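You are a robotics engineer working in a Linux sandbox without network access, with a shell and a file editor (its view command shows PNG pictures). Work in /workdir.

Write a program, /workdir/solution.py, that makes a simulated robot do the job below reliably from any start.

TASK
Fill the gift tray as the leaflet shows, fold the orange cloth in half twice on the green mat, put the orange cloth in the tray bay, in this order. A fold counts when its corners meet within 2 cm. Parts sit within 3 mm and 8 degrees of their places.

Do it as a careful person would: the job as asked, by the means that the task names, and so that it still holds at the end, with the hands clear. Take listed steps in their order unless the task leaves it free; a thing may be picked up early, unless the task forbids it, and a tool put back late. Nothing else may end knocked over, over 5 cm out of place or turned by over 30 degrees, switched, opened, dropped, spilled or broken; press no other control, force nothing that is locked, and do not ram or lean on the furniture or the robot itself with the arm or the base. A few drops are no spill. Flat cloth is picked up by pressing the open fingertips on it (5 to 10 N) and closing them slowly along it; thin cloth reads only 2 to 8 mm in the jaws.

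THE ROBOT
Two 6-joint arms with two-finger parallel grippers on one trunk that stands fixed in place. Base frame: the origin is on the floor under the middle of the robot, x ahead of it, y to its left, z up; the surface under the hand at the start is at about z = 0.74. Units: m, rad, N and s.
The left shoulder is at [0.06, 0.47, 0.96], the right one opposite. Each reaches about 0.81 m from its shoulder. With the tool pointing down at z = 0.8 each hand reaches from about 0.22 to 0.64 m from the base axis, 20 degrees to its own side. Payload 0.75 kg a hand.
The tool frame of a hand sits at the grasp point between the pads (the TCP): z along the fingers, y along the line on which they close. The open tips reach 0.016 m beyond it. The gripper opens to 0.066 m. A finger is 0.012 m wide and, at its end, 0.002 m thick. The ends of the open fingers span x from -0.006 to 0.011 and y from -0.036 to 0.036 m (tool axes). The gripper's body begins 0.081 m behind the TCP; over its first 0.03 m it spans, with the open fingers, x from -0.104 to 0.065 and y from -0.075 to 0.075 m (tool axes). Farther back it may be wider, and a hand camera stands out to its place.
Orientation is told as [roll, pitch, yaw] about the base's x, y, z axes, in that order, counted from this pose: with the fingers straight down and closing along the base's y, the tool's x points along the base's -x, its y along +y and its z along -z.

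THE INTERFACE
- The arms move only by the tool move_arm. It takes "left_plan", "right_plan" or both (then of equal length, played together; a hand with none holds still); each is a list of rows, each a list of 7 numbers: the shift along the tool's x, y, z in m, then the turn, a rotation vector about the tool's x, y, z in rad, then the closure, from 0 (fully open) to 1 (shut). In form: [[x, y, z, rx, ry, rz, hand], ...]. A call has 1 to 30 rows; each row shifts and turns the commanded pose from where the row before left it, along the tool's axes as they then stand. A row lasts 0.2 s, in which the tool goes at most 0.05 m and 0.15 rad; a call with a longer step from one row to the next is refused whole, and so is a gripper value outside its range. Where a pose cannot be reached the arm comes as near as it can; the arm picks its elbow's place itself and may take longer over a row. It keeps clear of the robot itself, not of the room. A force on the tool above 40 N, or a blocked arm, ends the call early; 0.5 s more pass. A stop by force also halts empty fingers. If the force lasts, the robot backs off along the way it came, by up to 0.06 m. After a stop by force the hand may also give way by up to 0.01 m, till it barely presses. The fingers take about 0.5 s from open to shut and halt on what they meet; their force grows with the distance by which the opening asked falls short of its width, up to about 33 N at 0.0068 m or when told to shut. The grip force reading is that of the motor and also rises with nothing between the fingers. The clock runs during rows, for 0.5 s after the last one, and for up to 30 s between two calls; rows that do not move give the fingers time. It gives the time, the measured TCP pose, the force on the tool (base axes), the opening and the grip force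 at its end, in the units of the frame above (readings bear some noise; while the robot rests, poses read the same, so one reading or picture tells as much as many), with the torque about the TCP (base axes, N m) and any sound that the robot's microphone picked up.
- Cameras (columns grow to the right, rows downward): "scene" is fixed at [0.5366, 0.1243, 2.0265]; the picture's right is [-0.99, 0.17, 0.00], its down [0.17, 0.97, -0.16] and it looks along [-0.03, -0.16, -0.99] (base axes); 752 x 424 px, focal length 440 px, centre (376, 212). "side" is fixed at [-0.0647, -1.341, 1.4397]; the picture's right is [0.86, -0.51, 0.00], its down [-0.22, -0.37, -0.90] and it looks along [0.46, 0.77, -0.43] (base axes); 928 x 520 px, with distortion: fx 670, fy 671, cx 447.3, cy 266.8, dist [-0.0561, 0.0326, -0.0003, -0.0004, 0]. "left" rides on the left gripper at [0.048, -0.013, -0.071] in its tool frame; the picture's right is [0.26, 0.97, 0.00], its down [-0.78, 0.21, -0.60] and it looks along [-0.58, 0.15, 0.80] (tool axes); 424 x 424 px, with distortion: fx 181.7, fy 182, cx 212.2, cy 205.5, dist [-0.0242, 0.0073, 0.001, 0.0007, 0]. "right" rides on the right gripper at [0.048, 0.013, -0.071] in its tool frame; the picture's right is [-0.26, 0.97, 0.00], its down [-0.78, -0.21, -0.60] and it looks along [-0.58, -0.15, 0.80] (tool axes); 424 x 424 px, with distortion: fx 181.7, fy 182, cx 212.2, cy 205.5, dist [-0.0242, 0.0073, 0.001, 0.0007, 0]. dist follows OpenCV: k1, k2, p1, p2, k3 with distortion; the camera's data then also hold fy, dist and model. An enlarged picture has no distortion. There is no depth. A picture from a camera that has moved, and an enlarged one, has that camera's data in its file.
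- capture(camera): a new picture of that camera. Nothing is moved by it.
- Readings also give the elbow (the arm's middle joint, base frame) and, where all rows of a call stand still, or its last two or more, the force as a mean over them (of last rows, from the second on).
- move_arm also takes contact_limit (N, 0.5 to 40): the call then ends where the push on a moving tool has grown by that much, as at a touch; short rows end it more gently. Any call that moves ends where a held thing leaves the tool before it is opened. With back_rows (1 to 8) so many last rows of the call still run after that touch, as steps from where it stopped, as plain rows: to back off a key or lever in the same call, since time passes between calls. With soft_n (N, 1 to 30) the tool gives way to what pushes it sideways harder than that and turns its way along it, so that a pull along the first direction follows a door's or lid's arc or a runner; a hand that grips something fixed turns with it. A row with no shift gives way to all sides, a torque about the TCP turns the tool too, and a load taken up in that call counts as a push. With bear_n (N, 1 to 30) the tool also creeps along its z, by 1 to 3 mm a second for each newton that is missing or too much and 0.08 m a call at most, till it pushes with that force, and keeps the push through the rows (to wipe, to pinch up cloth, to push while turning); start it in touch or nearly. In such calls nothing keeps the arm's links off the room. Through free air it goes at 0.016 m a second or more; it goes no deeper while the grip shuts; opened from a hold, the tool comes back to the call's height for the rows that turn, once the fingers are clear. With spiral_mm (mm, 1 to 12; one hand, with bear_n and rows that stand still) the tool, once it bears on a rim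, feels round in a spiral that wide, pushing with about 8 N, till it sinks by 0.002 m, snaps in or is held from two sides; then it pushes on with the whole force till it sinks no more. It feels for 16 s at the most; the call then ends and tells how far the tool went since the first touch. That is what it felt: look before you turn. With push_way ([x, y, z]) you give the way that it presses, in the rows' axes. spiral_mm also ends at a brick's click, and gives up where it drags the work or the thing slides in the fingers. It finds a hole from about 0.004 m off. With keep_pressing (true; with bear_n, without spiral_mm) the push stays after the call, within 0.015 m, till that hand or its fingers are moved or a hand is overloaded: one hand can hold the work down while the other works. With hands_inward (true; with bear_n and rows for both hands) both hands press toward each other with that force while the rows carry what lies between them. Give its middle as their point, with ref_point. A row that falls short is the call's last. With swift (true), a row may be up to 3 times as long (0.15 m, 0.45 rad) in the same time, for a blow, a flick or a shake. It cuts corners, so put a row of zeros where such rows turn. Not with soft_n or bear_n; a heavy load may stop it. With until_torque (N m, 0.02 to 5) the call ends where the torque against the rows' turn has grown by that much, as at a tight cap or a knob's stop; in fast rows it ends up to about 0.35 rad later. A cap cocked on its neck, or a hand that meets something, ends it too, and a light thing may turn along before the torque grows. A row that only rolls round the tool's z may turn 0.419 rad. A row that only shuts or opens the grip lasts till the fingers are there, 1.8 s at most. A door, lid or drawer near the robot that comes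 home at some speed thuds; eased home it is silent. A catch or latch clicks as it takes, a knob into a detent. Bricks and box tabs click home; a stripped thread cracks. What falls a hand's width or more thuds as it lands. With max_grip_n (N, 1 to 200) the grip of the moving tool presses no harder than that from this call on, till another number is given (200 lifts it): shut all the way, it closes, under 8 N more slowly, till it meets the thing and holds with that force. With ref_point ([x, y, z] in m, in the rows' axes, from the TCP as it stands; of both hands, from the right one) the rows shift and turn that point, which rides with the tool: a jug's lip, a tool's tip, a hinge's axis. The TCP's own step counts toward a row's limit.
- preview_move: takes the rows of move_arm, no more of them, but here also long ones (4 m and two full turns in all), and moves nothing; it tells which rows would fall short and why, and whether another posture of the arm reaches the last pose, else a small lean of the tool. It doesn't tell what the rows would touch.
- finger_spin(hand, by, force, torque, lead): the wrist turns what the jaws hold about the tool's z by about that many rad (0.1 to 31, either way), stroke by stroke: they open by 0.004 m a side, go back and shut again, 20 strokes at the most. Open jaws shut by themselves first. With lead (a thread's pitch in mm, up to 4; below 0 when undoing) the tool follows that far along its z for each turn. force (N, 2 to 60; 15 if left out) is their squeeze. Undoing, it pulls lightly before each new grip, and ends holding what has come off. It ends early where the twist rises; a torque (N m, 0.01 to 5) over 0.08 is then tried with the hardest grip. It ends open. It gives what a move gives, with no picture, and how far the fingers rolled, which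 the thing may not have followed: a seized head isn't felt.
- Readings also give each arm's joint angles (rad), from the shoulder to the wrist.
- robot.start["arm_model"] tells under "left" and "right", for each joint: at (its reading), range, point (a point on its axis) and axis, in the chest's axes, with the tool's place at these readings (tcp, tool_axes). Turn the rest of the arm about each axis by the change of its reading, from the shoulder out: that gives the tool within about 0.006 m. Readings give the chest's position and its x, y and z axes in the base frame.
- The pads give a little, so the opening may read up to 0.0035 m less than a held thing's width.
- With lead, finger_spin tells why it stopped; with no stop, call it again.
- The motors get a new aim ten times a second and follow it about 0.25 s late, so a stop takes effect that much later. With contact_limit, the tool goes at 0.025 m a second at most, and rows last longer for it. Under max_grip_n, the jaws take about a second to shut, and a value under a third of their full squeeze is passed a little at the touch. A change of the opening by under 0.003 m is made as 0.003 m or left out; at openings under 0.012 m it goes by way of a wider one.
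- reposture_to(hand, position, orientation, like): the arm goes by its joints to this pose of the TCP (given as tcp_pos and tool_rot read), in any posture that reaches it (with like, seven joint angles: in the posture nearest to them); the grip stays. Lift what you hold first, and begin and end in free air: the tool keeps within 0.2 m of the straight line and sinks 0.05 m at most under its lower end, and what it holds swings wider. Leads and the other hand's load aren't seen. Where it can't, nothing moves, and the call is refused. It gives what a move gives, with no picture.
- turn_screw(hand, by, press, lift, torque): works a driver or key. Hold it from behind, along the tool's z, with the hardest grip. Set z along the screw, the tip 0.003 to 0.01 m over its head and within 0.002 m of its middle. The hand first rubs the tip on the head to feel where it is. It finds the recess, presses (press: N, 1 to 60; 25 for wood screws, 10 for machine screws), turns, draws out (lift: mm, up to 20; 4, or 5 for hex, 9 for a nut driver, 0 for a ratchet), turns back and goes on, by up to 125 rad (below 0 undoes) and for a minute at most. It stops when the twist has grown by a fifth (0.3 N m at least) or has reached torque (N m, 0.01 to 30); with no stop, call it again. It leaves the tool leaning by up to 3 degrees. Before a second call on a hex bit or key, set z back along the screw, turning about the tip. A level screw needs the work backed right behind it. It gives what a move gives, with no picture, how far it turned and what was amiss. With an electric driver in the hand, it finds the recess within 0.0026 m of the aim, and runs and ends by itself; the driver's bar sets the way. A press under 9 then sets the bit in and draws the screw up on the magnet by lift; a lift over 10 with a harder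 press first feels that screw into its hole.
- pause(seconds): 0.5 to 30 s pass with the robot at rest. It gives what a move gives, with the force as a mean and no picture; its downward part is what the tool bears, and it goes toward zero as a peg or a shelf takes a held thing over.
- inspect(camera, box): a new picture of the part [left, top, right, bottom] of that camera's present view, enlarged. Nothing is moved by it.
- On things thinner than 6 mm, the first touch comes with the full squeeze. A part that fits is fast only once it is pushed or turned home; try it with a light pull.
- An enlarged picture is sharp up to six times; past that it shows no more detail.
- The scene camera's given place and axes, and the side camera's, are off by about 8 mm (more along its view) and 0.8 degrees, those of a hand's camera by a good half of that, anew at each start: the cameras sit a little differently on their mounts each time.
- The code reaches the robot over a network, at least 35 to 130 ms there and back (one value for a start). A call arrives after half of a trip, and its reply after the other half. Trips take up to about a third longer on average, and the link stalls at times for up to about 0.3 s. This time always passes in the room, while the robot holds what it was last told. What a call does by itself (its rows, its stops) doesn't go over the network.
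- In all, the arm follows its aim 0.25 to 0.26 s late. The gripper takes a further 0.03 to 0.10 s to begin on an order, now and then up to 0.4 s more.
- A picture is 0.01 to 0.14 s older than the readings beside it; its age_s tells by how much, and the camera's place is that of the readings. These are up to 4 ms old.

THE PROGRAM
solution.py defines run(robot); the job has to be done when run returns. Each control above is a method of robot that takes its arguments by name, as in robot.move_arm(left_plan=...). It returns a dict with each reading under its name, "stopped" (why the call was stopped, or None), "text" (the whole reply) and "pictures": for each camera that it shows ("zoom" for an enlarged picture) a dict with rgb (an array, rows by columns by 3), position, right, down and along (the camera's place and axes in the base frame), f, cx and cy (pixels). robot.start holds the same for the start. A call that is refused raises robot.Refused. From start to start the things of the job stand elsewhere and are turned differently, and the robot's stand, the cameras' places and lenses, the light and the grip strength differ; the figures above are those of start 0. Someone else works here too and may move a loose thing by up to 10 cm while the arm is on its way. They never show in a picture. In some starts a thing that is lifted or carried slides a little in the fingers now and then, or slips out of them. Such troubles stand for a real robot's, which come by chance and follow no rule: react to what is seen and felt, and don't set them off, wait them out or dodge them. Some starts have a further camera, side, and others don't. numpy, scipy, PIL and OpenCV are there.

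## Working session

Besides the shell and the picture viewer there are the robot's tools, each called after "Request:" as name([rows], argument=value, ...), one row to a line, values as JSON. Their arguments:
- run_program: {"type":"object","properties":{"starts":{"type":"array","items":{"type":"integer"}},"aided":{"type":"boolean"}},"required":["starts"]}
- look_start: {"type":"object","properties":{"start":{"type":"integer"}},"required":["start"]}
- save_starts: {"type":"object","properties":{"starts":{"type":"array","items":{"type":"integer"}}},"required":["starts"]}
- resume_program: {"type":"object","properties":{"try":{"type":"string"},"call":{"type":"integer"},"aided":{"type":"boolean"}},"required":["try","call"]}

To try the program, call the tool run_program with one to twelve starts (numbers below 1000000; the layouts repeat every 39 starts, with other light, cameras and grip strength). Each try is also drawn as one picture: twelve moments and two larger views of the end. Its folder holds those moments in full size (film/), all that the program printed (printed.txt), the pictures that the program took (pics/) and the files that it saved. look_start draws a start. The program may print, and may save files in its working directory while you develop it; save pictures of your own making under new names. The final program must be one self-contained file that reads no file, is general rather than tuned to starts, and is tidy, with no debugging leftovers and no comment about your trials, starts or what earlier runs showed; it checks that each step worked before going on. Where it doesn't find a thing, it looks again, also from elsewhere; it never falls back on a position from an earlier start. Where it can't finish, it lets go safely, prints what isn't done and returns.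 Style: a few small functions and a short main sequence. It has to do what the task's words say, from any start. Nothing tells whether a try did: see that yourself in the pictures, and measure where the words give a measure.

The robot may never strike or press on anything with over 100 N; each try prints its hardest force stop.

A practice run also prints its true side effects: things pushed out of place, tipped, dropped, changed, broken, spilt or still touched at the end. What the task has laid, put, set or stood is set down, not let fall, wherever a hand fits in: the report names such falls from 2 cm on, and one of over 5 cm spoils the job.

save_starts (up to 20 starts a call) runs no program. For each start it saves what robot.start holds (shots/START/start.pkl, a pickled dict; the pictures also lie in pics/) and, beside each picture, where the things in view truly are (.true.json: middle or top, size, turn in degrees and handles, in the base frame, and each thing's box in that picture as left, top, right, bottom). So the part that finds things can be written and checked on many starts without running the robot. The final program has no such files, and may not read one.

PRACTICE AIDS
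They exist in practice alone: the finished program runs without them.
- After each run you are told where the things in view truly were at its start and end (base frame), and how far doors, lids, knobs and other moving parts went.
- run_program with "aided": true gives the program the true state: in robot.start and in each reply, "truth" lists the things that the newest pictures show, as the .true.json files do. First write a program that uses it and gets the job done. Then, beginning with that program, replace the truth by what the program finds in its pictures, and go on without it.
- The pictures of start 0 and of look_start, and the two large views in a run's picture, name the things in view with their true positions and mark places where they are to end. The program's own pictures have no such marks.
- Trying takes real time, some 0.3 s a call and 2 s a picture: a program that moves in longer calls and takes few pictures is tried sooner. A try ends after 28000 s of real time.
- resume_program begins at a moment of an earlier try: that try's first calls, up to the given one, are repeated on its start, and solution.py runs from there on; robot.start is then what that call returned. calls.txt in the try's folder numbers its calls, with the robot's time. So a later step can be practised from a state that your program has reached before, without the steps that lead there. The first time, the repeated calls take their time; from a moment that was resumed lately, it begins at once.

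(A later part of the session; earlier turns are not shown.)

```bash
cd /workdir; ls; wc -l src/*.py *.py | tail -60; cat w5.py; cat w1.py
```

```text
__pycache__
an1.py
an2.py
an3.py
base.py
dbg.py
dev.py
fit1.py
fit2.py
fs.py
last.py
lg.sh
mk.sh
mk2.sh
off.py
old
pics
rs.sh
runs
sh.py
shots
solution.py
sp.py
src
stack.py
start0
t1.py
tmp
tools_sheet.py
w1.py
w2.py
w3.py
w4.py
w5.py
w6.py
x1.py
x10r.py
x11r.py
x12r.py
x13r.py
x14r.py
x15r.py
x16r.py
x17r.py
x18.py
x18r.py
x19r.py
x2.py
x20.py
x20r.py
x21.py
x21r.py
x22.py
x23.py
x24.py
x25.py
x26.py
x27.py
x28.py
x29.py
x2r.py
x3r.py
x4r.py
x5r.py
x6r.py
x7r.py
x8.py
x8r.py
x9r.py
xbase.py
xr.py
y1.py
y2.py
y3.py
y4.py
y5.py
y6.py
y7.py
y8.py
y9.py
z1.py
z2.py
z3.py
z4.py
z5.py
z6.py
    11 t1.py
    18 tools_sheet.py
    51 w1.py
    38 w2.py
    17 w3.py
    24 w4.py
    40 w5.py
     9 w6.py
    29 x1.py
    28 x10r.py
    19 x11r.py
    30 x12r.py
    17 x13r.py
    17 x14r.py
    17 x15r.py
    23 x16r.py
    22 x17r.py
    74 x18.py
    10 x18r.py
     9 x19r.py
    46 x2.py
    47 x20.py
     4 x20r.py
    69 x21.py
     3 x21r.py
    47 x22.py
    54 x23.py
    27 x24.py
    37 x25.py
    18 x26.py
    30 x27.py
    75 x28.py
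    40 x29.py
     4 x2r.py
    27 x3r.py
    15 x4r.py
     4 x5r.py
    38 x6r.py
    12 x7r.py
    52 x8.py
     7 x8r.py
    26 x9r.py
    62 xbase.py
     3 xr.py
    32 y1.py
    19 y2.py
    10 y3.py
    18 y4.py
     8 y5.py
    23 y6.py
    15 y7.py
    10 y8.py
    12 y9.py
    10 z1.py
    19 z2.py
    16 z3.py
    56 z4.py
     7 z5.py
    27 z6.py
  4808 total
def lift2(b,sheet,end,out=.010,inn=-.008,opening=.036,high=.09):
    arm,end=b.left,np.r_[end[:2],TABLE]+(out,inn,0)
    arm.go(leaning(end+(0,0.1,0.1),0,0,-10),step=0.045)
    hover(b,lambda:{arm:leaning(end,90,0,-20)},sheet,opening)
    arm.go(leaning(end+UP*0.019,90,0,-20),step=0.015);arm.go(leaning(end+UP*0.004,90,0,-20),step=0.004)
    work_jaws([arm],0,8);assert arm.opening>.0005
    arm.go(leaning(end+(-0.025,0.01,high),90,0,-20),step=0.012)
def scoop4(b,corner,dy=.014,deep=.02,h=.004,wide=.056):
    arm=b.right;corner=corner+(.012,0,.012)
    def low_finger(x,y,z,opening=wide): return leaning((corner[0]+x,corner[1]+y,TABLE+z),90,50,0)@pose((0,-opening/2,0))
    R=[];arm.go(leaning((.3,-.25,.92),45,25,-5),1-wide/JAWS,step=.045)
    for k,(x,y,z) in enumerate(((-.04,-.03,.06),(-.035,.03,.03))):
        arm.go(low_finger(x,y,z),step=(.04,.015)[k]);b.sight(arm)
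        p=outmost(b,corner,(-1,-1,0));e=arm.pose(b.belief)[:3,3];R.append((p,(e-p)/(e-p)[2]))
    (p,u),(q,v)=R;dz=(q-p)@(u-v)/((u-v)@(u-v)+.04);C=corners()+UP*TABLE
    log('* pred',mm(corner-C[1]),'tri',mm((p+q+dz*(u+v))/2-C[1]),'C2',mm(C[2]-C[1]),'z',mm(C[1:3,2]-TABLE))
    corner=(p+q+dz*(u+v))/2
    arm.go(low_finger(-.025,dy,h),step=0.006);side([corner+(.02,0,0)],.07)
    arm.follow(between(arm.true(),low_finger(deep,dy,h),0.008))
    shares=np.r_[np.linspace(.1,1,10),1,1]
    arm.follow([low_finger(deep+0.003*t,dy,h+0.012*t,wide*(1-t)) for t in shares],1-wide*(1-shares)/JAWS);ear(b,'shut');side([corner+(.02,0,0)],.07)
def ear(b,tag):
    C=corners()+UP*TABLE;t=b.right.tip();log('*',tag,'tip',mm(t-UP*TABLE),'C1',mm(C[1]-t),'C2',mm(C[2]-t),'C3',mm(C[3][:2]),'C0',mm(C[0]-C[3]),b.right.opening)
def flip(b,dx=.02,short=.014):
    left,right=b.arms
    def hands(x,y,h,ry,ra,ly,la,ls,rise=0):
        return {right:leaning((x,y,TABLE+h),ry,ra,0),left:leaning((x+np.sqrt(span**2-rise**2),y,TABLE+h+rise),ly,la,ls)}
    span=np.linalg.norm(left.tip()-right.tip());log('* span %.3f'%span);x,y=right.tip()[:2];corner=np.array([0.30,0.06,TABLE+.002])
    together(hands((x+.32)/2,y-.015,.07,115,52,65,0,-35,.03),hands(.32,(y-.135)/2,.12,145,58,30,0,-42,.01),hands(.315,-.135,.155,175,62,0,8,-45),step=.012)
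    b.robot.pause(seconds=1);ear(b,'hung');side([right.tip()+(.06,0,-.04)],.1)
    together(*[hands(corner[0]+dx,corner[1]-s,*r) for s,*r in((.16,.115,195,58,10,5,-42),(.11,.07,220,52,40,0,-34),(.06,.04,245,50,70,0,-28))],step=.012)
    for s,*r in((short+.02,.028,258,48,85,0,-26),(short,.018,268,47,90,0,-25)):
        seen=outmost(b,corner,(-1,1,0));corner=corner if seen is None else seen
        C=corners();log('* C3',mm(C[3][:2]),mm(C[0]-C[3]),'seen',seen is not None and mm((seen-C[3])[:2]))
        together(hands(corner[0]+dx,corner[1]-s,*r),step=0.012)
    ear(b,'laid');side([right.tip()+(.06,0,-.02)],.09);t=right.tip()
    work_jaws(b.arms,.016,3)
    together({left:shifted(left.true(),UP*.04),right:shifted(right.true(),(-.035,0,.004))},step=.01)
    together({left:shifted(left.true(),UP*.06),right:leaning(t+(-.03,0,.14),190,30,0)},{left:PARKED['left'],right:leaning(t+(-.03,-.2,.2),90,10,0)},step=.04);b.park(right)
    C=four(b,'FOLD2');log('* fell',mm((C[1]-t)[:2]),mm((C[2]-t)[:2]));side([t+(.06,0,-.02)],.09);b.from_above((.24,-.17),(.52,.14),.01);stars()
def outmost(bench, guess, way):
    """The cloth's corner that points this way, as the right hand's camera shows it on the level of guess, or None."""
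    arm = bench.right
    chart = Chart(arm.look(), arm.pose(bench.belief), guess - 0.07, guess + 0.07, 0.001, guess[2])
    points = chart.largest(is_warm(chart.rgb), 0.003)
    if len(points) > 300:
        corner = points[np.argmax(points @ way)]
        if chart.seen[np.linalg.norm(chart.points - corner, axis=-1) < 0.005].all():
            return corner
def lift2(b,sheet,end,out=.012,inn=0,opening=.036):
    arm,end=b.left,np.r_[end[:2],TABLE]+(out,inn,0)
    arm.go(leaning(end+(0,0.1,0.1),0,0,-10),step=0.045)
    hover(b,lambda:{arm:leaning(end,90,0,-20)},sheet,opening)
    arm.go(leaning(end+UP*0.019,90,0,-20),step=0.015);arm.go(leaning(end+UP*0.007,90,0,-20),step=0.004)
    work_jaws([arm],0,8)
    arm.go(leaning(end+(-0.025,0.01,0.08),90,0,-20),step=0.012)
def scoop3(b,corner,dx=.014,deep=.02,h=.005):
    arm=b.right;corner=corner+(.008,0,.008)
    def low_finger(x,y,z,opening=JAWS): return tip_pose((corner[0]+x,corner[1]+y,TABLE+z),roll=52*DEG)@pose((0,opening/2,0))
    R=[]
    for k,(x,y,z) in enumerate(((0,-.06,.06),(.055,-.04,.035))):
        arm.go(low_finger(x,y,z),0,step=(.04,.015)[k]);b.sight(arm)
        p=outmost(b,corner,(-1,-1,0));e=arm.pose(b.belief)[:3,3];R.append((p,(e-p)/(e-p)[2]))
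    (p,u),(q,v)=R;dz=(q-p)@(u-v)/((u-v)@(u-v)+.04);C=corners()+UP*TABLE
    log('* pred',mm(corner-C[1]),'tri',mm((p+q+dz*(u+v))/2-C[1]),'C2',mm(C[2]-C[1]),'z',mm(C[1:3,2]-TABLE))
    corner=(p+q+dz*(u+v))/2
    arm.go(low_finger(0.035,-0.025,h),step=0.005)
    arm.follow(between(arm.true(),low_finger(0.035,deep,h),0.008))
    arm.go(low_finger(dx,deep,h),step=0.008)
    shares=np.r_[np.linspace(.1,1,10),1,1]
    arm.follow([low_finger(dx,deep+0.005*t,h+0.008*t,JAWS*(1-t)) for t in shares],shares)
def flip(b,dx=.014,short=.026,low=.012,sweep=.03,more=0):
    left,right=b.arms
    def hands(x,y,height,sd,ahead,yaw,back,left_side,rise=0.0,more=0):
        return {right:leaning((x,y,TABLE+height),0,ahead,sd),left:leaning((x+np.sqrt(span**2-rise**2)+more,y,TABLE+height+rise),yaw,back,left_side)}
    span=np.linalg.norm(left.tip()-right.tip());log('* span %.3f'%span);x,y=right.tip()[:2];corner=np.array([0.31,0.052,TABLE+.002])
    together(hands((x+.31)/2,y-0.015,0.065,28,-3,65,0,-35,.04),hands(.31,(y-0.135)/2,0.12,8,8,30,0,-42,.02),hands(.31,-0.135,0.155,-2,22,0,0,-45),step=0.012)
    b.robot.pause(seconds=2);side([right.tip()+(.06,0,-.04)],.1)
    together(*[hands(corner[0]+dx,corner[1]-s,*r) for s,*r in((0.16,0.115,-5,30,10,0,-42),(0.11,0.07,-15,35,40,-4,-34),(0.06,0.04,-20,36,70,-7,-28))],step=0.012)
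    side([right.tip()+(.06,0,-.02)],.09)
    for s,*r in((short+.015,0.03,-17,36,85,-10,-28),(short,0.022,-14,36,90,-10,-28)):
        seen=outmost(b,corner,(-1,1,0));corner=corner if seen is None else seen
        C=corners();log('* C3',mm(C[3][:2]),'seen',seen is not None and mm((seen-C[3])[:2]))
        together(hands(corner[0]+dx,corner[1]-s,*r,more=more),step=0.012)
    p=left.tip();side([p-UP*.02],.07)
    work_jaws([left],0.012,2)
    left.go(shifted(left.true(),(.01,.035,-.005)),step=.008);side([p-UP*.02],.07);left.go(shifted(left.true(),UP*.05),step=.01);b.park(left);log('* C3',mm(corners()[3][:2]))
    at=np.r_[corner[:2]+(dx,-short+.005),TABLE+low];right.go(leaning(at,0,0,-4),step=.008);t=right.tip()
    work_jaws([right],0.02,3)
    right.go(leaning(at+(0,sweep,0),0,0,6),step=.008)
    right.go(leaning(at+(0,sweep-.02,.05),0,0,6),step=.01);b.park(right);C=four(b,'FOLD2');log('* fell',mm((C[1]-t)[:2]),mm((C[2]-t)[:2]));b.from_above((.24,-.17),(.52,.14),.01);stars()
```

```bash
cd /workdir; cat src/b_arm.py; cat src/f_cloth.py
```

```text
# ---------------------------------------------------------------- arms

JOINTS = [0, 1, 3, 4, 5, 6]
# Half the way by which each joint's command can move before friction lets the joint follow.
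PLAY = np.array([0.15, 0.62, 0.42, 0.28, 0.3, 0.22]) * DEG
SAG = np.array([0.0012] * 3 + [0.3 * DEG] * 3)
JAWS, REACH = 0.066, 0.597


def between(start, goal, step=0.03, count=1):
    """Tool poses that take the fingertips straight to goal and ease into it. Only short turns pass the back."""
    a, b = stance(start), stance(goal)
    b[3] -= 2 * np.pi * np.fix((b[3] - a[3]) / (310 * DEG))
    steps = max(np.linalg.norm((b - a)[:3]) / step, np.linalg.norm((b - a)[3:]) / 0.12)
    shares = np.linspace(0, 1, int(max(count, np.ceil(steps))) + 1)[1:]
    eased = np.r_[shares[:-1], 1 - shares[0] / 3, 1] if step > 0.02 else shares
    return [tip_pose(s[:3], *s[3:]) for s in a + eased[:, None] * (b - a)]


class Arm:
    """One arm with its hand and camera. Goals are true poses; the belief holds how the readings err."""

    def __init__(self, robot, belief, side):
        self.robot, self.belief, self.side = robot, belief, side
        model, chest = robot.start["arm_model"][side], np.array(robot.start["chest position"])
        self.rest, self.limits = np.array(model["at"])[JOINTS], np.array(model["range"])[JOINTS]
        self.pivots, self.axes = np.array(model["point"])[JOINTS] + chest, unit(np.array(model["axis"])[JOINTS])
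        self.home = pose(model["tcp"] + chest, Rotation.from_matrix(np.transpose(model["tool_axes"])).as_rotvec())
        self.shoulder = self.pivots[1]
        self.keys = [f"{side} {what}" for what in ("joints", "tool", "sag", "mount", "base")]
        belief.reset(self.keys[0], 0, np.array([1, 1, 1, 2.5, 2.5, 2.5]) * DEG)
        belief.reset(self.keys[1], 0, [0.002] * 3 + [0.4 * DEG] * 3)
        belief.reset(self.keys[2], 0, SAG)
        belief.reset(self.keys[3], 0, [0.005] * 3 + [0.4 * DEG] * 3)
        belief.reset(self.keys[4], 0, [0.004, 0.004, 0.003])
        self.fingers = Fingers(self)
        self.q, self.slack, self.closure = self.rest, np.zeros(6), 0.0
        self.read(robot.start)
        self.aim = self.q
        self.mount = inv(self.forward(self.q)[0]) @ View(robot.start["pictures"][side]).stated

    def forward(self, q):
        """The tool's pose and Jacobian at these joint angles."""
        T, pivots, axes = np.eye(4), [], []
        for pivot, axis, angle in zip(self.pivots, self.axes, q - self.rest):
            pivots.append(carry(T, pivot))
            axes.append(T[:3, :3] @ axis)
            turn = pose(rotvec=axis * angle)
            turn[:3, 3] = pivot - turn[:3, :3] @ pivot
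            T = T @ turn
        T = T @ self.home
        return T, np.hstack([np.cross(axes, T[:3, 3] - pivots), axes]).T

    def solve(self, goal, q):
        for _ in range(25):
            T, J = self.forward(q)
            miss = np.r_[goal[:3, 3] - T[:3, 3], cv2.Rodrigues(goal[:3, :3] @ T[:3, :3].T)[0].ravel()]
            if abs(miss).max() < 1e-5:
                break
            step = np.linalg.solve(J.T @ J + 1e-6 * np.eye(6), J.T @ miss)
            q = np.clip(q + step / max(1, abs(step).max() / 0.4), *self.limits.T)
        return q

    def comfortable(self, T):
        """Joint angles from which solve finds the elbow-up posture for T."""
        heading = np.arctan2(*(self.wrist(T) - self.shoulder)[1::-1])
        return np.array([heading, 0.45, 1.5, 0, 1.2, heading - stance(T)[3]])

    def wrist(self, T):
        return carry(T @ inv(self.home), self.pivots[4])

    def stretch(self, T):
        """How far the wrist is from the shoulder with the tool at T."""
        return np.linalg.norm(self.wrist(T) - self.shoulder)

    def true(self, state=None):
        joints, tool, sag, _, base = ((state or self.belief)[k] for k in self.keys)
        return shifted(self.forward(self.q + joints)[0] @ nudge(tool + sag), base)

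    def tip(self):
        return (self.true() @ TIP)[:3, 3]

    def pose(self, state):
        """Where the hand's camera truly is."""
        return self.true(state) @ self.mount @ nudge(state[self.keys[3]])

    def read(self, reply):
        roll, pitch, yaw = reply[f"{self.side}_tool_rot"]
        self.arrive(tool_pose(reply[f"{self.side}_tcp_pos"], yaw, -pitch, roll),
                    np.array(reply[f"{self.side}_joint angles"])[JOINTS])
        self.opening = reply[f"{self.side}_grip_width"]
        self.force = np.array(reply[f"{self.side}_contact_force"])

    def arrive(self, reading, near):
        before, self.q = self.q, self.solve(reading, near)
        self.belief.fade(self.keys[2], np.exp(-np.linalg.norm(self.q - before) / 0.7), SAG)
        return self.q - before

    def look(self, box=None):
        if box is None:
            view = View(self.robot.capture(camera=self.side)["pictures"][self.side])
        else:
            view = View(self.robot.inspect(camera=self.side, box=[int(v) for v in box])["pictures"]["zoom"])
        self.arrive(view.stated @ inv(self.mount), self.q)
        return view

    def rows(self, path, closures):
        """Rows that lead the true tool along the path, each joint's command ahead by its play."""
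        joints, tool, sag, _, base = (self.belief[k] for k in self.keys)
        q, aim, rows = self.q, self.forward(self.aim)[0], []
        bias = self.aim - self.q - self.slack
        for goal, closure in zip(path, np.broadcast_to(closures, len(path))):
            goal = shifted(goal, -base) @ inv(nudge(tool + sag))
            goal = shifted(goal, -max(self.stretch(goal) - REACH, 0) * unit(self.wrist(goal) - self.shoulder))
            before, q = q, self.solve(goal, q + joints) - joints
            self.slack = np.clip(self.slack + 6 * (q - before), -PLAY, PLAY)
            self.aim = q + bias + self.slack
            row = six(inv(aim) @ self.forward(self.aim)[0])
            row /= max(1, np.linalg.norm(row[:3]) / 0.049, np.linalg.norm(row[3:]) / 0.148)
            aim = aim @ nudge(row)
            rows.append([*map(float, row), float(closure)])
        self.aim, self.closure = self.solve(aim, self.aim), rows[-1][6]
        return rows

    def still(self, closures):
        """Rows that only work the jaws."""
        self.closure = float(closures[-1])
        return [[0.0] * 6 + [float(c)] for c in closures]

    def go(self, goal, closure=None, step=0.03, **options):
        return self.follow(between(self.true(), goal, step), closure, **options)

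    def follow(self, path, closure=None, **options):
        return play({self: self.rows(path, self.closure if closure is None else closure)}, **options)

    def come_down(self, goal):
        """Backs off and comes down on the goal with a run-up in every joint, as they stick and jump from rest."""
        tip = (goal @ TIP)[:3, 3]
        out = unit((tip - self.shoulder) * (1, 1, 0))
        lean = (2.5 * np.cross(out, UP) + 1.5 * out) * DEG
        self.follow([pose(tip + UP * 0.01 * share, lean * share) @ pose(-tip) @ goal for share in (1, 1, 0.5, 0, 0, 0)])


def play(plans, **options):
    """Plays the rows of one or both arms. Gives why they were stopped, if they were."""
    arms = list(plans)
    for first in range(0, len(plans[arms[0]]), 30):
        reply = arms[0].robot.move_arm(**{f"{a.side}_plan": plans[a][first:first + 30] for a in arms}, **options)
        for arm in arms:
            arm.read(reply)
            arm.reply = reply
            if reply["stopped"] or "bear_n" in options:
                arm.aim, arm.slack = arm.q, np.zeros(6)
        if reply["stopped"]:
            break
    return reply["stopped"]


def together(*ways, closure=None, step=0.03):
    """Takes arms along their ways in step with each other. Each way maps the arms to their next poses."""
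    paths = {arm: [arm.true()] for arm in ways[0]}
    for way in ways:
        count = max(len(between(paths[arm][-1], way[arm], step)) for arm in paths)
        for arm, path in paths.items():
            path += between(path[-1], way[arm], step, count)
    return play({arm: arm.rows(path[1:], arm.closure if closure is None else closure) for arm, path in paths.items()})


def work_jaws(arms, opening, rows=3, **options):
    """Opens or shuts the jaws of arms at rest."""
    return play({arm: arm.still(np.linspace(arm.closure, 1 - opening / JAWS, rows + 1)[1:]) for arm in arms}, **options)


class Overhead:
    """The fixed camera above the table."""
    keys = ["scene"]

    def __init__(self, robot, belief):
        self.robot, self.first = robot, View(robot.start["pictures"]["scene"])
        belief.reset("scene", 0, [0.008, 0.008, 0.016] + [0.8 * DEG] * 3)

    def pose(self, state):
        return self.first.stated @ nudge(state["scene"])

    def look(self, box=None):
        if box is None:
            return View(self.robot.capture(camera="scene")["pictures"]["scene"])
        return View(self.robot.inspect(camera="scene", box=[int(v) for v in box])["pictures"]["zoom"])


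def box_round(view, camera, points, margin=4):
    """The part of the camera's view that holds these points."""
    pixels = view.project(carry(inv(camera), points))
    low = np.clip(pixels.min(0) - margin, 0, view.size - 24)
    return np.r_[low, np.clip(pixels.max(0) + margin, low + 24, view.size)]


# ---------------------------------------------------------------- seeing the cloth

# Corners and edge middles, from the near left corner round by the right: the edge middles are odd.
RING = np.array([(-1, 1), (-1, 0), (-1, -1), (0, -1), (1, -1), (1, 0), (1, 1), (0, 1)])


def cloth_from_above(bench, low=(0.15, -0.25), high=(0.8, 0.55)):
    """An overhead view, and the points where it shows the cloth on the mat."""
    view, chart = bench.from_above(low, high, 0.002)
    free = bench.on_mat(chart.points, 0.005) & (bench.beyond_tray(chart.points) > 0.015)
    points = chart.largest(is_warm(chart.rgb) & free, 0.03, 0.01)
    if len(points) < 2000:
        raise Trouble("the cloth was not found on the mat")
    return view, points


def trace(bench, view, sheet, search=1.0):
    fit = Fit(bench.belief, view, bench.overhead, [*sheet.hems, bench.tray, bench.mat], [bench.tray], search)
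    fit.keep()
    bench.last = view, fit


def find_cloth(bench):
    view, points = cloth_from_above(bench)
    x, y, yaw, *half = rectangle_round(points)
    sheet = Sheet(bench.belief, (x, y, yaw), RING * half, [0.004, 0.004, 0.02], 0.006)
    trace(bench, view, sheet)
    return sheet


def frame(sheet, belief):
    """The middle of the sheet's corners, its yaw, and its axes ahead and to the left."""
    corners = sheet.points(belief)[::len(sheet.hems) // 4]
    ahead = unit(corners[2:].sum(0) - corners[:2].sum(0))
    return corners.mean(0), np.arctan2(ahead[1], ahead[0]), ahead, np.cross(UP, ahead)


# ---------------------------------------------------------------- handling the cloth

def leaning(point, yaw=0.0, ahead=0.0, left=0.0):
    """The tool's pose with the fingertips at point, turned by yaw, then pointing ahead and to the left by degrees."""
    lean = pose(point, (left * DEG, 0, 0)) @ pose(rotvec=(0, -ahead * DEG, 0))
    return lean @ tool_pose((0, 0, 0), yaw * DEG) @ inv(TIP)


def reaching(arm, point, yaw, heading=None, ahead=0.0):
    """The pose nearest to this one in which the arm reaches point, by leaning along heading or from the shoulder."""
    heading = np.arctan2(*(point - arm.shoulder)[1::-1]) if heading is None else heading
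    for tilt in np.arange(50) * DEG:
        T = pose(point, tilt * np.array([np.sin(heading), -np.cos(heading), 0])) @ leaning((0, 0, 0), yaw / DEG, ahead)
        if arm.stretch(T) < 0.58:
            break
    return T


def raised(goals, height):
    return {arm: shifted(goal, UP * height) for arm, goal in goals.items()}


def has_cloth(*arms):
    return all(0.0007 < arm.opening < 0.009 for arm in arms)


def hover(bench, goals, sheet, opening):
    """Brings the hands over the poses that goals() gives and looks at the sheet from there."""
    together(raised(goals(), 0.09), closure=1 - opening / JAWS, step=0.04)
    for arm in goals():
        bench.sight(arm, sheet.hems)


def press_and_close(goals, opening, force, rows):
    together(raised(goals, 0.012), step=0.015)
    together(raised(goals, 0.002), step=0.004)
    play({arm: arm.still([arm.closure] * 3) for arm in goals}, bear_n=force)
    work_jaws(goals, opening, rows, bear_n=force)


def crease(bench):
    """Gathers a crease across the middle of the cloth, so that both hands can take it by its ends."""
    arm, sheet = bench.left, find_cloth(bench)

    def middle():
        centre, yaw, _, left = frame(sheet, bench.belief)
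        return {arm: reaching(arm, centre + 0.02 * left, yaw - 90 * DEG, yaw - 90 * DEG)}

    arm.go(tool_pose(frame(sheet, bench.belief)[0] + (-0.1, 0.17, 0.2), -30 * DEG), step=0.045)
    bench.sight(arm, sheet.hems)
    hover(bench, middle, sheet, 0.05)
    log('flat', *[mm(d[:2]) for d in sheet.points(bench.belief)[::2] - corners()])
    press_and_close(middle(), 0.008, 4, 6)
    together(raised(middle(), 0.012), step=0.005)
    work_jaws([arm], 0.03, 2)
    bench.park(arm)


def take_by_crease(bench):
    """Pinches the middles of the left and right edges. Gives how much cloth lies between the hands."""
    sheet = find_cloth(bench)
    cv2.imwrite('fit%03d.jpg' % ROBOT.n, draw(*bench.last))

    def ends():
        points, (_, yaw, ahead, left) = sheet.points(bench.belief), frame(sheet, bench.belief)
        goals = {}
        for arm, sign, i in ((bench.left, 1, 7), (bench.right, -1, 3)):
            between_corners = (points[i - 1] + points[(i + 1) % 8]) / 2
            point = points[i] + ahead * (ahead @ (between_corners - points[i])) - sign * 0.022 * left
            goals[arm] = reaching(arm, point, yaw - sign * 90 * DEG, yaw - sign * 90 * DEG)
        return goals

    hover(bench, ends, sheet, 0.042)
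    log('creased', *[mm(d[:2]) for d in sheet.points(bench.belief)[::2] - corners()])
    press_and_close(ends(), 0, 2, 8)
    if max(arm.opening for arm in bench.arms) > 0.006:
        work_jaws(bench.arms, 0, 4, bear_n=2)
    points, left = sheet.points(bench.belief), frame(sheet, bench.belief)[3]
    return CLOTH - (points[7] - bench.left.tip()) @ left - (bench.right.tip() - points[3]) @ left


def lay_down(bench, span, x, y):
    """Lifts the cloth by its crease and lays it down doubled, with the crease at x on its far side."""
    way = bench.left.tip() - bench.right.tip()
    start, yaw = (bench.left.tip() + bench.right.tip()) / 2, np.arctan2(-way[0], way[1])

    def hands(centre, height, ahead=0.0, yaw=0.0):
        half = (span / 2 - 0.002) * np.array([-np.sin(yaw), np.cos(yaw), 0])
        return {arm: reaching(arm, np.r_[centre[:2], TABLE + height] + sign * half, yaw - sign * 90 * DEG, None, ahead)
                for arm, sign in zip(bench.arms, (1, -1))}

    back = np.array([x - LAYING[-1][0], y, 0])
    together(hands(start, 0.06, 0, yaw), hands((start + back) / 2, 0.19, 0, yaw), hands(back, 0.19, -20), step=0.02)
    together(*[hands(back + (s, 0, 0), height, ahead) for s, height, ahead in LAYING], step=0.012)
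    end = bench.right.tip()
    work_jaws(bench.arms, 0.02, 2)
    bench.park(*bench.arms)
    return end


LAYING = [(0, 0.146, -20), (0.03, 0.13, -20), (0.075, 0.113, -20), (0.125, 0.085, -15), (0.175, 0.035, -10),
          (0.205, 0.006, 0)]


def lift_end(bench, sheet, end):
    """The left hand takes the right end of the crease and lifts it, so that a finger fits under the end."""
    arm, end = bench.left, np.r_[end[:2], TABLE]
    arm.go(leaning(end + (0, 0.1, 0.1), 0, 0, -10), step=0.045)
    hover(bench, lambda: {arm: leaning(end, 90, 0, -20)}, sheet, 0.036)
    log('strip', mm(sheet.points(bench.belief)[2] - UP * TABLE), mm(sheet.points(bench.belief)[0] - UP * TABLE), 'far right', mm(sheet.points(bench.belief)[4] - end))
    arm.go(leaning(end + UP * 0.019, 90, 0, -20), step=0.015)
    arm.go(leaning(end + UP * 0.007, 90, 0, -20), step=0.004)
    work_jaws([arm], 0, 8)
    depth = arm.tip()[0] - sheet.points(bench.belief)[2, 0]
    arm.go(leaning(end + (-0.025, 0.01, 0.08), 90, 0, -20), step=0.012)
    return depth


def scoop(bench, corner):
    """The right hand slides one finger under the lifted end and takes both layers by the near corner."""
    arm = bench.right

    def low_finger(x, y, z=0.0, opening=JAWS):
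        return tip_pose(corner + (x, y, z + 0.003), roll=52 * DEG) @ pose((0, opening / 2, 0))

    arm.go(low_finger(0.042, -0.065, 0.06), 0, step=0.04)
    bench.sight(arm)
    arm.go(low_finger(0.042, -0.045, 0.03), step=0.015)
    arm.go(low_finger(0.042, -0.03), step=0.005)
    arm.look()
    arm.follow(between(arm.true(), low_finger(0.042, 0.017), 0.008))
    arm.go(low_finger(0.024, 0.017), step=0.008)
    shares = np.r_[np.linspace(0.1, 1, 10), 1, 1]
    arm.follow([low_finger(0.024, 0.017 + 0.005 * t, 0.01 * t, JAWS * (1 - t)) for t in shares], shares)


def lower_corner(bench, guess):
    """The near left corner of the cloth as the right hand's camera shows it, or None."""
    arm = bench.right
    chart = Chart(arm.look(), arm.pose(bench.belief), guess - 0.07, guess + 0.07, 0.001, TABLE + 0.002)
    points = chart.largest(is_warm(chart.rgb), 0.003)
    if len(points) > 300:
        corner = points[np.argmax(points @ (-1, 1, 0))]
        if chart.seen[np.linalg.norm(chart.points - corner, axis=-1) < 0.005].all():
            return corner[:2]


def turn_over(bench, span):
    """Both hands draw the right end up and back, then pull it low over the rest till the corners meet."""
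    left, right = bench.arms

    def hands(x, y, height, side, ahead=30, rise=0.0, yaw=0, left_side=-42):
        return {right: leaning((x, y, TABLE + height), 0, ahead, side),
                left: leaning((x + np.sqrt(span ** 2 - rise ** 2), y, TABLE + height + rise), yaw, 0, left_side)}

    x, y = 0.42 - span, right.tip()[1]
    corner = np.array([0.31, 0.052])
    together(hands(x, y - 0.015, 0.065, 28, -3, 0.04, 65, -35), hands(x, (y - 0.135) / 2, 0.12, 8, 8, 0.02, 30),
             hands(x, -0.135, 0.155, -2, 22, 0, 0, -45), step=0.012)
    bench.robot.pause(seconds=2)
    together(*[hands(corner[0] + 0.024, corner[1] - short, height, side)
               for short, height, side in ((0.16, 0.115, -5), (0.11, 0.07, -15), (0.06, 0.04, -20))], step=0.012)
    for short, height, side in ((0.04, 0.03, -17), (0.025, 0.022, -14)):
        seen = lower_corner(bench, corner)
        corner = corner if seen is None else seen
        C = corners(); log('* seen', seen is not None and mm(seen - (C[0] + C[3])[:2] / 2), 'Y', mm(corner), 'ear', mm((C[1] + C[2]) / 2 - right.tip() + UP * TABLE))
        together(hands(corner[0] + 0.024, corner[1] - short, height, side), step=0.012)
    cp(bench, 'laid')
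    work_jaws(bench.arms, 0.02, 3)
    together({arm: shifted(arm.true(), UP * 0.05) for arm in bench.arms}, step=0.01)
    bench.park(*bench.arms)


def take_by_fold(bench, inside=0.035, opening=0.05, height=-0.002):
    """The right hand pins the cloth behind the middle of its last fold and gathers the fold against that finger."""
    arm, sheet = bench.right, find_cloth(bench)
    cv2.imwrite('fit%03d.jpg' % ROBOT.n, draw(*bench.last)); bench.last = None
    fold = sheet.points(bench.belief)[3]
    log('square', *[mm(p[:2]) for p in sheet.points(bench.belief)])

    def jaws(opening, height):
        return leaning(fold + (0, inside - opening / 2, height), 0, 10)

    arm.go(jaws(opening, 0.1), 1 - opening / JAWS, step=0.04)
    bench.sight(arm)
    arm.follow(between(arm.true(), jaws(opening, 0.02), 0.015) + between(jaws(opening, 0.02), jaws(opening, height), 0.004))
    openings = np.r_[np.linspace(opening, 0, 13)[1:], 0, 0]
    arm.follow([jaws(w, height) for w in openings], 1 - openings / JAWS)
    four(bench, 'shut')


def draw_into_bay(bench, height=0.04):
    """Draws the folded cloth over the tray's rim and lets go of it in the bay."""
    arm, start = bench.right, bench.right.tip()
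    bay = carry(bench.where(bench.tray), (BAY_X, 0, FLOOR))
    way = [(start[0], start[1] - 0.01, TABLE + height), (bay[0], bay[1] + TRAY_Y + 0.01, TABLE + height),
           (bay[0], bay[1] + 0.05, TABLE + height), bay + (0, -0.01, 0.015), bay + (0, -0.04, 0.006)]
    together(*[{arm: leaning(point, 0, 10)} for point in way], step=0.012); four(bench, 'drag')
    work_jaws([arm], 0.024, 3)
    arm.go(shifted(arm.true(), UP * 0.05), step=0.01)
    bench.park(arm)
```

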